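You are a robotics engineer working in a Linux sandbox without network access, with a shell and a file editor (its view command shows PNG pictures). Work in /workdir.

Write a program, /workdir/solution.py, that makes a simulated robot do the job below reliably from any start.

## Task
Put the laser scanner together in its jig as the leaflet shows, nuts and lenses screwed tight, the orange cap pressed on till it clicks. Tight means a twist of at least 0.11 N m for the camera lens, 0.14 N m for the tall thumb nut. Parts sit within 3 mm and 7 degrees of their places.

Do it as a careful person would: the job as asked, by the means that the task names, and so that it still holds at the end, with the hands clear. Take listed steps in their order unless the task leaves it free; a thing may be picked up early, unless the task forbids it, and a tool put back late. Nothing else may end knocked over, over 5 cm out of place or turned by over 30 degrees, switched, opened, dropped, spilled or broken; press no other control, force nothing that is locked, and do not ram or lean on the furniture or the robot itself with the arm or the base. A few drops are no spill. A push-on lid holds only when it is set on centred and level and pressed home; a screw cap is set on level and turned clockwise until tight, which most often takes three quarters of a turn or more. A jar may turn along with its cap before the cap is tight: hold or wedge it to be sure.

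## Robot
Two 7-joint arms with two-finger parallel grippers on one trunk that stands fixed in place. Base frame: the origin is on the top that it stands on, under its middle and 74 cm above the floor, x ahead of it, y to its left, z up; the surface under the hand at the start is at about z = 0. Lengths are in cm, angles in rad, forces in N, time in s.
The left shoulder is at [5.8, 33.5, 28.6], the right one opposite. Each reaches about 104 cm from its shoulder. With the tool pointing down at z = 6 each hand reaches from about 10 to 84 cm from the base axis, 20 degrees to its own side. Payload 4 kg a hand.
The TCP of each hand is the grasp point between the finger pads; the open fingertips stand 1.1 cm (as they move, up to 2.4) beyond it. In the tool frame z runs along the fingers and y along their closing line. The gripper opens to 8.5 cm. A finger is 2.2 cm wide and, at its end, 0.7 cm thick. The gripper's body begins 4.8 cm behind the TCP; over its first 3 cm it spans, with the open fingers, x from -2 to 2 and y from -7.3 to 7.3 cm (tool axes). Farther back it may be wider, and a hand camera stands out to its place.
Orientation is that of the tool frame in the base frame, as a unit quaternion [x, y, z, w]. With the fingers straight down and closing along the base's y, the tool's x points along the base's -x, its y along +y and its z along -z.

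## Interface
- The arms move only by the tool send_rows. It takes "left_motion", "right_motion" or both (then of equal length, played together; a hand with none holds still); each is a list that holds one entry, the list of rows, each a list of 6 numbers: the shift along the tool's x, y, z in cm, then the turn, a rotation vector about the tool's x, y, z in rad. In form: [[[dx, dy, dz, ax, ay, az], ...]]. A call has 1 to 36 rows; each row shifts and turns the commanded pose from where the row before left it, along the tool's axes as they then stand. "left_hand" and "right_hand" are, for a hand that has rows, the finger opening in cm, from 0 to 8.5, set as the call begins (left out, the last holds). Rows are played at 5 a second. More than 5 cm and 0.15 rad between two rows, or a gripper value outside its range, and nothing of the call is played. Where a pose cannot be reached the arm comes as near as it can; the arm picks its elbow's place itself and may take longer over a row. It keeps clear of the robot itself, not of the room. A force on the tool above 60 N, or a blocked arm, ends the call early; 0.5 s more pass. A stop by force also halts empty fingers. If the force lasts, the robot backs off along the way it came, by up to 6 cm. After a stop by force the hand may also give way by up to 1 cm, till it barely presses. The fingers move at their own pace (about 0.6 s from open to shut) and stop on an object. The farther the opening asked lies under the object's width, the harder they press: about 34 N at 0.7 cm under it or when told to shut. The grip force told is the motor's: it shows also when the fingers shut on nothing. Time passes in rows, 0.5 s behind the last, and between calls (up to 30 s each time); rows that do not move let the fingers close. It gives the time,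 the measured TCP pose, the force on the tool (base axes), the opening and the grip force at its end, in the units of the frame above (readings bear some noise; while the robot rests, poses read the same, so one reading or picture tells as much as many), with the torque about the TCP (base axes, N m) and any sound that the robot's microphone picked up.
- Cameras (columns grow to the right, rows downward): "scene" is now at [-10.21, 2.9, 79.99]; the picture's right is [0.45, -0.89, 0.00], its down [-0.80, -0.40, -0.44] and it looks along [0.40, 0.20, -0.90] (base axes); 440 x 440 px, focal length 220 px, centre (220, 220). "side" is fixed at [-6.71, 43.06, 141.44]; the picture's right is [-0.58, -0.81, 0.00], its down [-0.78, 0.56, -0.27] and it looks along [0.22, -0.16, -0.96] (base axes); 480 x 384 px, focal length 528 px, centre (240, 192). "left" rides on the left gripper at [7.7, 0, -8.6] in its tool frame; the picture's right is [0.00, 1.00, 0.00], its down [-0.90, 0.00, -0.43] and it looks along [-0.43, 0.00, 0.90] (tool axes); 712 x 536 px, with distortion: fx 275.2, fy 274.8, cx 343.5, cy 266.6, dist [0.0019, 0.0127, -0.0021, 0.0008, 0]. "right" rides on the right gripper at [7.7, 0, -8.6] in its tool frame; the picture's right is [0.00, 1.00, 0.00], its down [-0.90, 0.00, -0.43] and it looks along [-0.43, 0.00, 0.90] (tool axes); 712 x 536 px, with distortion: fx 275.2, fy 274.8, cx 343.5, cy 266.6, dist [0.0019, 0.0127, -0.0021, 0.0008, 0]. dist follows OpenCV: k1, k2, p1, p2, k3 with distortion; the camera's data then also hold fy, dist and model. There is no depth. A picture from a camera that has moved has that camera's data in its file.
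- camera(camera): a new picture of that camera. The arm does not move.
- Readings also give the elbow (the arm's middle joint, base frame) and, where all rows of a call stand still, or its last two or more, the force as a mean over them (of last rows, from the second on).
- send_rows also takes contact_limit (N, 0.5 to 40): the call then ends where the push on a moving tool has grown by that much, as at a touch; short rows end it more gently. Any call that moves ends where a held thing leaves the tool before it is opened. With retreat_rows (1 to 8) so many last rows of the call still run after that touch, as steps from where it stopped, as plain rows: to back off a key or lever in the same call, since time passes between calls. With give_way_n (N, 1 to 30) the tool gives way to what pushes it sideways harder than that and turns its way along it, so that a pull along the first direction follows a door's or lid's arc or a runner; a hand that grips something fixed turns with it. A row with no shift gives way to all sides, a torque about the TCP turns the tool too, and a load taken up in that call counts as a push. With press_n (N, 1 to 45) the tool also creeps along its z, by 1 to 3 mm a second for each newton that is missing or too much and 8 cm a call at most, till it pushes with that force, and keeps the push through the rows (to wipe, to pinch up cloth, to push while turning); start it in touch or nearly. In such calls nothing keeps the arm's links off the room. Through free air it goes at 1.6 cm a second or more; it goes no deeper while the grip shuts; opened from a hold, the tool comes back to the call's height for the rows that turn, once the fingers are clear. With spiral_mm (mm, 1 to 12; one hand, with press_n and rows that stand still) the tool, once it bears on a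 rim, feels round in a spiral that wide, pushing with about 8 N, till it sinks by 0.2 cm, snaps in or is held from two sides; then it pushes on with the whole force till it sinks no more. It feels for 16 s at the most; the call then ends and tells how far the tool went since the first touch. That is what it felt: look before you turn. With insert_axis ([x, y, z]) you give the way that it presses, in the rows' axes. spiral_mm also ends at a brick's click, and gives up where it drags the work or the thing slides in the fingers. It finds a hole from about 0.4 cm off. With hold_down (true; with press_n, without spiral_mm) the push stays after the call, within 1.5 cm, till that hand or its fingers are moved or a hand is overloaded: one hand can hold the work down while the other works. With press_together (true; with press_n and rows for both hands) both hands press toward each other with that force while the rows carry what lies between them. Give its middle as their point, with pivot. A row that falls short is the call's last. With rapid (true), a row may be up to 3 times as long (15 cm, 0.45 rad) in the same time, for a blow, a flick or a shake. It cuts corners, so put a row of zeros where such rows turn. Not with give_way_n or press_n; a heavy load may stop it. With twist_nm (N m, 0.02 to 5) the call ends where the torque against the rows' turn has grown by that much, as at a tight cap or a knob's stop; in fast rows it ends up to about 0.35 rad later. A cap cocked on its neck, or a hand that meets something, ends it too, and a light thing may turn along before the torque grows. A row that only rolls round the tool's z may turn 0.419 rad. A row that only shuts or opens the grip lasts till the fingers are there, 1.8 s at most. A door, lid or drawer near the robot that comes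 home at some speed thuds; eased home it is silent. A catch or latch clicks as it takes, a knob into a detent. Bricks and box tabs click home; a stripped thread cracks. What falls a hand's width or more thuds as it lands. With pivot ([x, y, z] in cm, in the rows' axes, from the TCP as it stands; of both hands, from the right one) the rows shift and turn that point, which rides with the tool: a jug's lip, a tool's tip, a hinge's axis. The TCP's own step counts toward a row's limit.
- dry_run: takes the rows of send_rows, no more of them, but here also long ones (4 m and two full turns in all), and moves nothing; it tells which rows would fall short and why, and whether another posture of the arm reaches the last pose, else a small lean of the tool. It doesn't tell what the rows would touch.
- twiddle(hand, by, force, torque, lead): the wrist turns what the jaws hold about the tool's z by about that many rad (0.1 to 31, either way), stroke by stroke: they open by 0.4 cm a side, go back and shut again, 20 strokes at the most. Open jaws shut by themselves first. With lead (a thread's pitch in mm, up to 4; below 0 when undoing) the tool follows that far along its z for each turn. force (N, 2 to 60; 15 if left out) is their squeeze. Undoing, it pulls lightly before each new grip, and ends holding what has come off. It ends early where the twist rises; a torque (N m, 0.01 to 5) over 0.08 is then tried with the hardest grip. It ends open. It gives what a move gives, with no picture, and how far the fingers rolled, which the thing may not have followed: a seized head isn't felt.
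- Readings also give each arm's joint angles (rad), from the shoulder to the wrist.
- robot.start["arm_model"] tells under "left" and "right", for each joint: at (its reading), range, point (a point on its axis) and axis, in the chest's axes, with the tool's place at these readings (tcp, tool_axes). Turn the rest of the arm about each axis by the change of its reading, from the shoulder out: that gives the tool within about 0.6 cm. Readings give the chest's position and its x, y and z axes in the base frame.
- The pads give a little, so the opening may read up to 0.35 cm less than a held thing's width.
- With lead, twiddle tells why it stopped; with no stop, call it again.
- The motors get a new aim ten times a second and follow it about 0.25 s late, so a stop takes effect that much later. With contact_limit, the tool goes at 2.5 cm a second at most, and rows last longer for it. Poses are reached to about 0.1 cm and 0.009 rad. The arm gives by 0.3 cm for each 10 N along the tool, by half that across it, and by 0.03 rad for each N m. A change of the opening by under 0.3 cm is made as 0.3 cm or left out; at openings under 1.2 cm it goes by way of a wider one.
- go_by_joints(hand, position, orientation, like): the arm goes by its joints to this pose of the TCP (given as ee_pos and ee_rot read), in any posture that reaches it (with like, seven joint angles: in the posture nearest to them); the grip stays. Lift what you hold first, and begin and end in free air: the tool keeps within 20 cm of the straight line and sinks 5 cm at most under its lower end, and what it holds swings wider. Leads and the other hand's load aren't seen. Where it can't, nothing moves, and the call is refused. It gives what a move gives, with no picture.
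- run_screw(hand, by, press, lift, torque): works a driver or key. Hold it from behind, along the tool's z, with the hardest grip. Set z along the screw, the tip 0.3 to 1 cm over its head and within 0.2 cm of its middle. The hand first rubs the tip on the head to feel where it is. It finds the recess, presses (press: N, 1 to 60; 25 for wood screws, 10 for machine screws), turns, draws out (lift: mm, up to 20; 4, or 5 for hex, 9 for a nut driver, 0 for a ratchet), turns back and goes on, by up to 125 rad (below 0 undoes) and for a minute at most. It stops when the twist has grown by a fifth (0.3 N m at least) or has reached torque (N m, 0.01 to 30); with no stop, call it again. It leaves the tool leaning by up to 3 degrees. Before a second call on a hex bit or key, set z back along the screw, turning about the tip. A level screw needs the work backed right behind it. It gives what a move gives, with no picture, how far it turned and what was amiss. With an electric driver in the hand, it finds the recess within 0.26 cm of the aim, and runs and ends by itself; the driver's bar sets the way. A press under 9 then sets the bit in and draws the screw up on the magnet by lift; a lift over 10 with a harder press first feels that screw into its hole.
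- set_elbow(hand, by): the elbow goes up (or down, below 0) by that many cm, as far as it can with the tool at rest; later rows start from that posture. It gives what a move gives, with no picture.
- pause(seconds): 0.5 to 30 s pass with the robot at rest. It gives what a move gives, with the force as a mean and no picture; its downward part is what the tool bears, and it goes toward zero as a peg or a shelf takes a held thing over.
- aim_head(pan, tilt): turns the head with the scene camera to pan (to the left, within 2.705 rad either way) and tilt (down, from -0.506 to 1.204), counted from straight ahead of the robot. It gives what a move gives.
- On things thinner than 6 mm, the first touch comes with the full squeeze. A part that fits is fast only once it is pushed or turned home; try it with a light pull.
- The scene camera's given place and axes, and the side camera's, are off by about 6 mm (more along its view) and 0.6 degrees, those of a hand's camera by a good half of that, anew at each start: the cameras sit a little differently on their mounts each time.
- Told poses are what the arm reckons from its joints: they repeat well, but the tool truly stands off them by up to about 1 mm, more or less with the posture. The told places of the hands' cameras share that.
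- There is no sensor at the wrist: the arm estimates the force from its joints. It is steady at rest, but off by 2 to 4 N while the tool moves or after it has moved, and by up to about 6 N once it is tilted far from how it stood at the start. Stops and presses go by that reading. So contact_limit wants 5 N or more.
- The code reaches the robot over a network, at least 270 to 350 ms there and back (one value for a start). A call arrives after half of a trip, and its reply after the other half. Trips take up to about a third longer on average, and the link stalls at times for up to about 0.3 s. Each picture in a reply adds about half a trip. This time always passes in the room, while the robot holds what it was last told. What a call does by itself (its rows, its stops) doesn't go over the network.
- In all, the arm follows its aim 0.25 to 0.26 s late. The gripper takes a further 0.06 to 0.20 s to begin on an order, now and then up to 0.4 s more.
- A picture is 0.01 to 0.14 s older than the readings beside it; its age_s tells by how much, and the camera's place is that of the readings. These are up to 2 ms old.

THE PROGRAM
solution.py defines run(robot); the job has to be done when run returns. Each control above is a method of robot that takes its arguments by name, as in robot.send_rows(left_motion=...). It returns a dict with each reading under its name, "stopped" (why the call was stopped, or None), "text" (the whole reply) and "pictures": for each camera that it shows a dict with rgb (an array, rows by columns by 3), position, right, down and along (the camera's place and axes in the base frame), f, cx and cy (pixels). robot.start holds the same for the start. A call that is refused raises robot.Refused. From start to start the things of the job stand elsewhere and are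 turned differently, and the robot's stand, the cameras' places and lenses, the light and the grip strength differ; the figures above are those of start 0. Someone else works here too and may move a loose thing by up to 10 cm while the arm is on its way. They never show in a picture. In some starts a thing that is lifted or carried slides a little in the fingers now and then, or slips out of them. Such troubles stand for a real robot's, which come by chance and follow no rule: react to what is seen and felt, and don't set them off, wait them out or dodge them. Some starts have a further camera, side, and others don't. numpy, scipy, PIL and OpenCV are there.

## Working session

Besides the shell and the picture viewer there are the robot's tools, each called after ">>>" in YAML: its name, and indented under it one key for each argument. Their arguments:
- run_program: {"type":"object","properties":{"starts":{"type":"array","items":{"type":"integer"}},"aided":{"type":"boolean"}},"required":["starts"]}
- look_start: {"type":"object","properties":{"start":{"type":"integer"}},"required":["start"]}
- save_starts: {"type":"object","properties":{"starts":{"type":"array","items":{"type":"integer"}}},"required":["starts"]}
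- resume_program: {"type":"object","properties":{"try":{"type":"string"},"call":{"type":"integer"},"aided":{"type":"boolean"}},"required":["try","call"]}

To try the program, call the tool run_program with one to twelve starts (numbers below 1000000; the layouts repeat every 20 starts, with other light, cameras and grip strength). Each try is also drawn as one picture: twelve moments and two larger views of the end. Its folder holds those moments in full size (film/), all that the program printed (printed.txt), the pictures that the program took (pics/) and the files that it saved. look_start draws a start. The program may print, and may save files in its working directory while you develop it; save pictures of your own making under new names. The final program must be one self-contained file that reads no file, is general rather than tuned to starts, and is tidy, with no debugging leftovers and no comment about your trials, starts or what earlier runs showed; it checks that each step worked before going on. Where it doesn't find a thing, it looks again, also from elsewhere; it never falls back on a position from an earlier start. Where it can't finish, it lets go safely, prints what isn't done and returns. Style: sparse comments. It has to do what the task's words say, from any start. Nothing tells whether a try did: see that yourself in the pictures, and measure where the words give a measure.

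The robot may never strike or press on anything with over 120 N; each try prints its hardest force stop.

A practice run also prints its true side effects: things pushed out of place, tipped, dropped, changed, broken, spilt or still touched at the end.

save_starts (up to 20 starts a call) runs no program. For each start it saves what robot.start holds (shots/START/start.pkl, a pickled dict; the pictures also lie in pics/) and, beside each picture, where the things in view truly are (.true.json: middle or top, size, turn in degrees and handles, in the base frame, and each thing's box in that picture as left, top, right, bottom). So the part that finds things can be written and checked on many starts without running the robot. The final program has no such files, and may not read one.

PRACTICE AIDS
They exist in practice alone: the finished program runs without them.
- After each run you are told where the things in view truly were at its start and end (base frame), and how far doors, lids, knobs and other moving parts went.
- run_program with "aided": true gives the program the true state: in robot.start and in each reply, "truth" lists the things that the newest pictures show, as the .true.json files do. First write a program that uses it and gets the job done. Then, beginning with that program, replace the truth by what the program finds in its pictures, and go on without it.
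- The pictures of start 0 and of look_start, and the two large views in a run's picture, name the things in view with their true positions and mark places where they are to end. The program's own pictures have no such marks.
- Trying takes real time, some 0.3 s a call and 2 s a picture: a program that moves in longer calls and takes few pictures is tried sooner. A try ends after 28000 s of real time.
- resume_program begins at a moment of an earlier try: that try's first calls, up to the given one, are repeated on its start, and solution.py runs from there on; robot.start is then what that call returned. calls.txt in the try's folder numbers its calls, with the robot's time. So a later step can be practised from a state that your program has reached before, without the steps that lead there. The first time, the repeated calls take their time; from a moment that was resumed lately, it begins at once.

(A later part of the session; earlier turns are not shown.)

```bash
cd /workdir && ls && wc -l src/*.py && cat build.py
```

```text
__pycache__
all_truth.txt
base.py
build.py
cache
data.py
dev_survey.py
dims.py
kin0.py
lib.py
o1.txt
o2.txt
par.sh
pics
runs
shots
solution.py
src
start0
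t1.py
t10.py
t11.py
t12.py
t13.py
t14.py
t15.py
t16.py
t17.py
t2.py
t3.py
t4.py
t5.py
t6.py
t7.py
t8.py
t9.py
v
vis.py
  105 src/a_geometry.py
   75 src/b_arm.py
  140 src/c_shapes.py
  155 src/d_parts.py
  291 src/e_vision.py
  766 total
import sys,glob
src=''.join(open(f).read() for f in sorted(glob.glob('/workdir/src/*.py')))
open('/workdir/lib.py','w').write(src)
if len(sys.argv)>1:
    extra=''.join('\n'+open(f).read() for f in sys.argv[1:] if f!='final')
    open('/workdir/solution.py','w').write(src.rstrip('\n')+'\n'+extra)
```

```bash
cd /workdir && cat src/a_geometry.py src/b_arm.py src/c_shapes.py
```

```text
"""Assemble the laser scanner in its jig. Lengths are in cm, poses are 4x4 matrices."""
import cv2
import numpy as np
from scipy.spatial.transform import Rotation

PI = np.pi
UP = np.array([0.0, 0.0, 1.0])
RNG = np.random.default_rng(0)
cv2.setNumThreads(1)


class Setback(Exception):
    """A step did not come off and may be tried afresh."""


# ---------------------------------------------------------------- geometry

def norm(v):
    return np.linalg.norm(v, axis=-1)


def unit(v):
    v = np.asarray(v, float)
    return v / np.maximum(norm(v), 1e-9)[..., None]


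def wrap(angle):
    return (angle + PI) % (2 * PI) - PI


def pose(R=None, p=(0, 0, 0)):
    R, p = np.eye(3) if R is None else R, np.asarray(p, float)
    T = np.zeros(np.broadcast_shapes(R.shape[:-2], p.shape[:-1]) + (4, 4))
    T[..., :3, :3], T[..., :3, 3], T[..., 3, 3] = R, p, 1
    return T


def shift(x=0.0, y=0.0, z=0.0):
    return pose(p=np.stack(np.broadcast_arrays(x, y, z), -1))


def turn(axis, angle):
    angle = np.asarray(angle, float)
    i, j = (("xyz".index(axis) + k) % 3 for k in (1, 2))
    T = np.tile(np.eye(4), angle.shape + (1, 1))
    T[..., i, i] = T[..., j, j] = np.cos(angle)
    T[..., j, i], T[..., i, j] = np.sin(angle), -np.sin(angle)
    return T


def inv(T):
    R = np.swapaxes(T[..., :3, :3], -1, -2)
    return pose(R, -(R @ T[..., :3, 3:])[..., 0])


def apply(T, points):
    return points @ np.swapaxes(T[..., :3, :3], -1, -2) + T[..., None, :3, 3]


def rotation(vector):
    return Rotation.from_rotvec(vector).as_matrix()


def rotvec(R):
    return Rotation.from_matrix(R[..., :3, :3]).as_rotvec()


def nudge(T, step):
    """Shift T by step[:3] and turn it about its own origin by step[3:], in base axes."""
    return pose(rotation(step[..., 3:]) @ T[..., :3, :3], T[..., :3, 3] + step[..., :3])


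def raised(T, height):
    return shift(z=height) @ T


def gap(A, B):
    """Distance and angle between two poses."""
    trace = np.sum(A[..., :3, :3] * B[..., :3, :3], (-1, -2))
    return norm(A[..., :3, 3] - B[..., :3, 3]), np.arccos(np.clip((trace - 1) / 2, -1, 1))


def yaw_of(T):
    return np.arctan2(T[..., 1, 0], T[..., 0, 0])


def tilt_of(T):
    return np.arccos(np.clip(T[..., 2, 2], -1, 1))


def flat(x, y, z, yaw):
    return shift(x, y, z) @ turn("z", yaw)


def line(A, B, step=4.0, angle=0.13):
    """Poses on the straight way from A (left out) to B."""
    way = np.r_[B[:3, 3] - A[:3, 3], rotvec(B @ inv(A))]
    n = int(max(norm(way[:3]) / step, norm(way[3:]) / angle)) + 1
    return nudge(A, np.arange(1, n + 1)[:, None] / n * way)


def grid(*axes):
    return [a.ravel() for a in np.meshgrid(*axes, indexing="ij")]


# ---------------------------------------------------------------- arms

SIDES = {"left": 1, "right": -1}
UPPER_ARM, FOREARM, HAND = 42.08, 31.435, 30.95
JOINT_SIGNS = {"left": np.array([-1, 1, 1, 1, 1, 1, 1]), "right": np.array([1, 1, -1, 1, -1, 1, -1])}
JOINT_LIMITS = np.array([3.054, 2.199, 3.054, 2.53, 3.054, 2.042, 3.054])
LINKS = np.array([[0, 0.54, 0], [0, 0.635, 21.04], [0, -0.64, 21.04], [0, -0.635, 20.84],
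                  [0, -0.02, 10.595], [0, -0.015, 16.745], [0, 0, 14.205]])
FLANGE = turn("z", PI)
DOWN = turn("y", PI)
MOUNT = shift(7.7, 0, -8.6) @ turn("y", -0.4451) @ turn("z", PI / 2)


def shoulder(side):
    return np.array([6.0, 33.0 * SIDES[side], 28.6])


def forward(side, q):
    """The frames of the seven joints and of the tool, along the first axis."""
    q = np.asarray(q) * JOINT_SIGNS[side]
    frames = [pose(p=np.broadcast_to(shoulder(side), q.shape[:-1] + (3,)))]
    for i, link in enumerate(LINKS * [1, SIDES[side], 1]):
        frames.append(frames[-1] @ turn("zy"[i % 2], q[..., i]) @ pose(p=link))
    frames[-1] = frames[-1] @ FLANGE
    return np.array(frames)


def inverse(side, T, swivel):
    """Joint angles for tool poses, with the elbow swung from straight up by swivel."""
    wrist = T[..., :3, 3] - HAND * T[..., :3, 2] - shoulder(side)
    cosine = (norm(wrist) ** 2 - UPPER_ARM ** 2 - FOREARM ** 2) / (2 * UPPER_ARM * FOREARM)
    bend = np.arccos(np.clip(cosine, -1, 1))
    lift = np.arctan2(FOREARM * np.sin(bend), UPPER_ARM + FOREARM * np.cos(bend))[..., None]
    across = unit(np.cross(UP, wrist))
    out = np.cos(swivel) * np.cross(unit(wrist), across) + np.sin(swivel) * across
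    upper = np.cos(lift) * unit(wrist) + np.sin(lift) * out
    sign = np.where(np.sum(upper[..., :2] * wrist[..., :2], -1) < 0, -1, 1)
    q1, q2 = np.arctan2(sign * upper[..., 1], sign * upper[..., 0]), sign * np.arccos(upper[..., 2])
    A = turn("z", q1) @ turn("y", q2)
    fore = (inv(A)[..., :3, :3] @ (wrist - UPPER_ARM * upper)[..., None])[..., 0]
    q3 = np.arctan2(fore[..., 1], fore[..., 0])
    M = inv(A @ turn("z", q3) @ turn("y", bend)) @ T @ FLANGE
    sign = np.where(M[..., 0, 2] < 0, -1, 1)
    q = [q1, q2, q3, bend, np.arctan2(sign * M[..., 1, 2], sign * M[..., 0, 2]), sign * tilt_of(M),
         np.arctan2(sign * M[..., 2, 1], -sign * M[..., 2, 0])]
    return np.stack(q, -1) * JOINT_SIGNS[side]


def slack(q):
    """How far postures are from the joints' ends; negative where they won't do."""
    margins = JOINT_LIMITS - np.abs(q) - [0.1, 0.1, 0.1, 0.015, 0.1, 0.1, 0.1]
    return np.minimum((margins * [1, 1, 1, 4, 1, 1, 1]).min(-1), q[..., 3] - 0.3)


def follow(side, q, path):
    """The postures that the arm takes along a path of rows: it moves its joints least."""
    postures = []
    for T in path:
        for _ in range(2):
            frames = forward(side, q)
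            axes = np.array([frames[i, :3, 2 - i % 2] for i in range(7)]) * JOINT_SIGNS[side][:, None]
            J = np.r_[np.cross(axes, frames[7, :3, 3] - frames[:7, :3, 3]).T / 100, axes.T]
            error = np.r_[(T - frames[7])[:3, 3] / 100, rotvec(T @ inv(frames[7]))]
            q = q + J.T @ np.linalg.solve(J @ J.T + 1e-5 * np.eye(6), error)
        postures.append(q)
    return np.array(postures)


def limbs(side, q):
    """Points along the arm, from its shoulder to the back of the gripper."""
    joints = np.moveaxis(forward(side, q)[[1, 3, 5, 6], ..., :3, 3], 0, -2)
    weights = np.array([np.interp(np.r_[0:1:6j, 1.2:2:5j, 2.33:3:3j], range(4), row) for row in np.eye(4)])
    return weights.T @ joints


# ---------------------------------------------------------------- shapes

def box(colour, size_x, size_y, z0, z1, x=0.0, y=0.0, wall=0.0, corner=0.0):
    """An upright prism on a rounded rectangle; with a wall it is a frame or tube."""
    return colour, (x, y, (z0 + z1) / 2, size_x / 2, size_y / 2, (z1 - z0) / 2, corner, wall)


def rod(colour, diameter, z0, z1, x=0.0, y=0.0, wall=0.0):
    return box(colour, diameter, diameter, z0, z1, x, y, wall, diameter / 2)


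def spot(colour, diameter, z, x=0.0, y=0.0):
    return rod(colour, diameter, z - 0.01, z + 0.01, x, y)


def outline(hx, hy, corner, spacing):
    """Points, outward normals and lengths along a rounded rectangle."""
    points, normals, lengths = [], [], []
    for k, (a, b) in enumerate([(hx, hy), (hy, hx)] * 2):
        R = turn("z", k * PI / 2)[:2, :2]
        for size, curved in ((2 * (b - corner), False), (corner * PI / 2, True)):
            if size < 0.01:
                continue
            n = int(size / spacing + 0.37) + 1
            s = (np.arange(n) + 0.5) / n
            out = np.c_[np.cos(s * curved * PI / 2), np.sin(s * curved * PI / 2)]
            at = [a - corner, b - corner] + corner * out if curved else np.c_[a + 0 * s, size * (s - 0.5)]
            points.append(at @ R.T), normals.append(out @ R.T), lengths.append(np.full(n, size / n))
    return np.concatenate(points), np.concatenate(normals), np.concatenate(lengths)


def column(xy, z):
    return np.c_[xy, np.broadcast_to(z, len(xy))]


def sphere(n):
    z = 1 - (2 * np.arange(n) + 1) / n
    angle = np.arange(n) * 2.39996
    return np.c_[np.sqrt(1 - z * z) * np.cos(angle), np.sqrt(1 - z * z) * np.sin(angle), z]


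class Shape:
    """A union of prisms, given from its foot up. Its origin is at half its height."""

    def __init__(self, height, prisms, spacing=0.25):
        self.height, self.spacing = height, spacing
        self.colours = [colour for colour, _ in prisms]
        self.prisms = np.array([numbers for _, numbers in prisms]) - np.eye(8)[2] * height / 2
        self.low = (self.prisms[:, :3] - self.prisms[:, 3:6]).min(0)
        self.high = (self.prisms[:, :3] + self.prisms[:, 3:6]).max(0)
        self.radius = norm(np.maximum(self.high, -self.low))
        self.rims, self.barrels = self._edges()

    def distance(self, points):
        P = self.prisms.astype(np.float32)
        x, y, z = (np.abs(np.float32(points[..., None, k]) - P[:, k]) - P[:, 3 + k] for k in range(3))
        x, y = x + P[:, 6], y + P[:, 6]
        side = np.hypot(np.maximum(x, 0), np.maximum(y, 0)) + np.minimum(np.maximum(x, y), 0) - P[:, 6]
        side = np.where(P[:, 7] > 0, np.abs(side + P[:, 7] / 2) - P[:, 7] / 2, side)
        return (np.hypot(np.maximum(side, 0), np.maximum(z, 0)) + np.minimum(np.maximum(side, z), 0)).min(-1)

    def blocks(self, points, directions):
        """Whether rays from these points run into the shape."""
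        along, hit = np.full(points.shape[:-1], 0.06), False
        for k in range(14):
            distance = self.distance(points + along[..., None] * directions)
            hit = hit | (distance < -0.008)
            along = along + np.maximum(distance + 0.03, 0.04 + 0.025 * k)
        return hit

    def _walls(self, spacing):
        for index, (x, y, z, hx, hy, hz, corner, wall) in enumerate(self.prisms):
            for inset in {0.0, wall}:
                size = hx - inset, hy - inset, max(corner - inset, 0)
                yield index, np.array([x, y]), z, hz, size, -1 if inset else 1, outline(*size, spacing)

    def _edges(self):
        """Points with tangents on the fixed edges, and the round walls whose edges depend on the view."""
        rims, barrels = [], []
        for _, middle, z, hz, (hx, hy, corner), sign, (at, out, _) in self._walls(self.spacing):
            for level in (z + hz, z - hz) if hz > 0.02 else (z,):
                rims.append(np.c_[column(middle + at, level), column(out[:, ::-1] * [-1, 1], 0)])
            n = int(2 * hz / self.spacing + 0.37)
            for level in z + hz * ((2 * np.arange(n) + 1) / max(n, 1) - 1):
                if corner == 0:
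                    corners = middle + np.transpose(grid([-hx, hx], [-hy, hy]))
                    rims.append(np.c_[column(corners, level), np.tile(UP, (4, 1))])
                elif corner > hx - 0.01 and sign > 0:
                    barrels.append([*middle, level, hx])
        rims = np.concatenate(rims)
        return rims[self.distance(rims[:, :3]) > -0.02], np.array(barrels).reshape(-1, 4)

    def edges(self, eye):
        """Edge points and tangents for an eye in the shape's frame, hidden ones included."""
        towards = eye[:2] - self.barrels[:, :2]
        angle = np.arctan2(towards[:, 1], towards[:, 0])
        spread = np.arccos(np.minimum(self.barrels[:, 3] / norm(towards), 1))
        found = [self.rims]
        for a in (angle + spread, angle - spread):
            at = self.barrels[:, :3] + self.barrels[:, 3:] * np.c_[np.cos(a), np.sin(a), 0 * a]
            found.append(np.c_[at, np.tile(UP, (len(a), 1))])
        return np.concatenate(found)

    def surface(self, spacing):
        """Rows of point, normal, area and prism number that cover the outside."""
        rows = []
        for index, middle, z, hz, (hx, hy, corner), sign, (at, out, lengths) in self._walls(spacing):
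            n = int(2 * hz / spacing) + 1
            for level in z + hz * ((2 * np.arange(n) + 1) / n - 1) if hz > 0.02 else ():
                rows.append(np.c_[column(middle + at, level), column(sign * out, 0), column(lengths * 2 * hz / n, index)])
            if sign > 0:
                depth = self.prisms[index, 7] or min(hx, hy)
                n = int(depth / spacing) + 1
                for inset in (np.arange(n) + 0.5) * depth / n:
                    at, out, lengths = outline(hx - inset, hy - inset, max(corner - inset, 0), spacing)
                    for up in (1, -1):
                        rows.append(np.c_[column(middle + at, z + up * hz), column(0 * out, up), column(lengths * depth / n, index)])
        rows = np.concatenate(rows)
        return rows[self.distance(rows[:, :3] + 0.005 * rows[:, 3:6]) > 0]


def fingertip(width):
    """How far the fingertips stand beyond the TCP."""
    return np.interp(width, [0, 1.5, 3, 4.5, 5.85, 7.2, 8.5], [2.4, 2.42, 2.36, 2.19, 1.92, 1.56, 1.09])


def gripper_pieces(width):
    """The gripper as convex slabs in the tool frame: (x from, x to, outline in y and z)."""
    h, t = width / 2, fingertip(width)
    knuckle = np.interp(width, [0, 3, 8.5], [-6.0, -6.6, -8.5])
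    finger = [(-1.1, 1.1, [(h, t), (h + 0.72, t), (h + 0.72, t - 3.8), (h, t - 3.8)]),
              (-0.8, 0.8, [(h + 0.7, t - 0.7), (h + 1.35, t - 0.8), (h + 1.45, t - 3.8), (h + 0.7, t - 3.8)]),
              (-1.4, 1.4, [(h + 0.1, t - 3.75), (h + 3.1, t - 3.9), (6.9, knuckle), (3, -9), (1, -6)]),
              (-1.95, 1.95, [(h + 0.1, t - 4.2), (h + 1.2, t - 3.8), (h + 1.5, t - 4.8), (2, -8), (0.7, -7)])]
    mirrored = [(a, b, [(-y, z) for y, z in corners]) for a, b, corners in finger]
    body = [(-1.95, 1.95, 3.8, -4.7, -10), (-3.8, 3.8, 3.8, -9.4, -20), (-5.6, -3.2, 1.6, -7.8, -11.8),
            (6.4, 9.8, 1.7, -8.0, -11.8), (3.5, 8.1, 4.6, -13.6, -16)]
    return finger + mirrored + [(a, b, [(y, z0), (y, z1), (-y, z1), (-y, z0)]) for a, b, y, z0, z1 in body]
```

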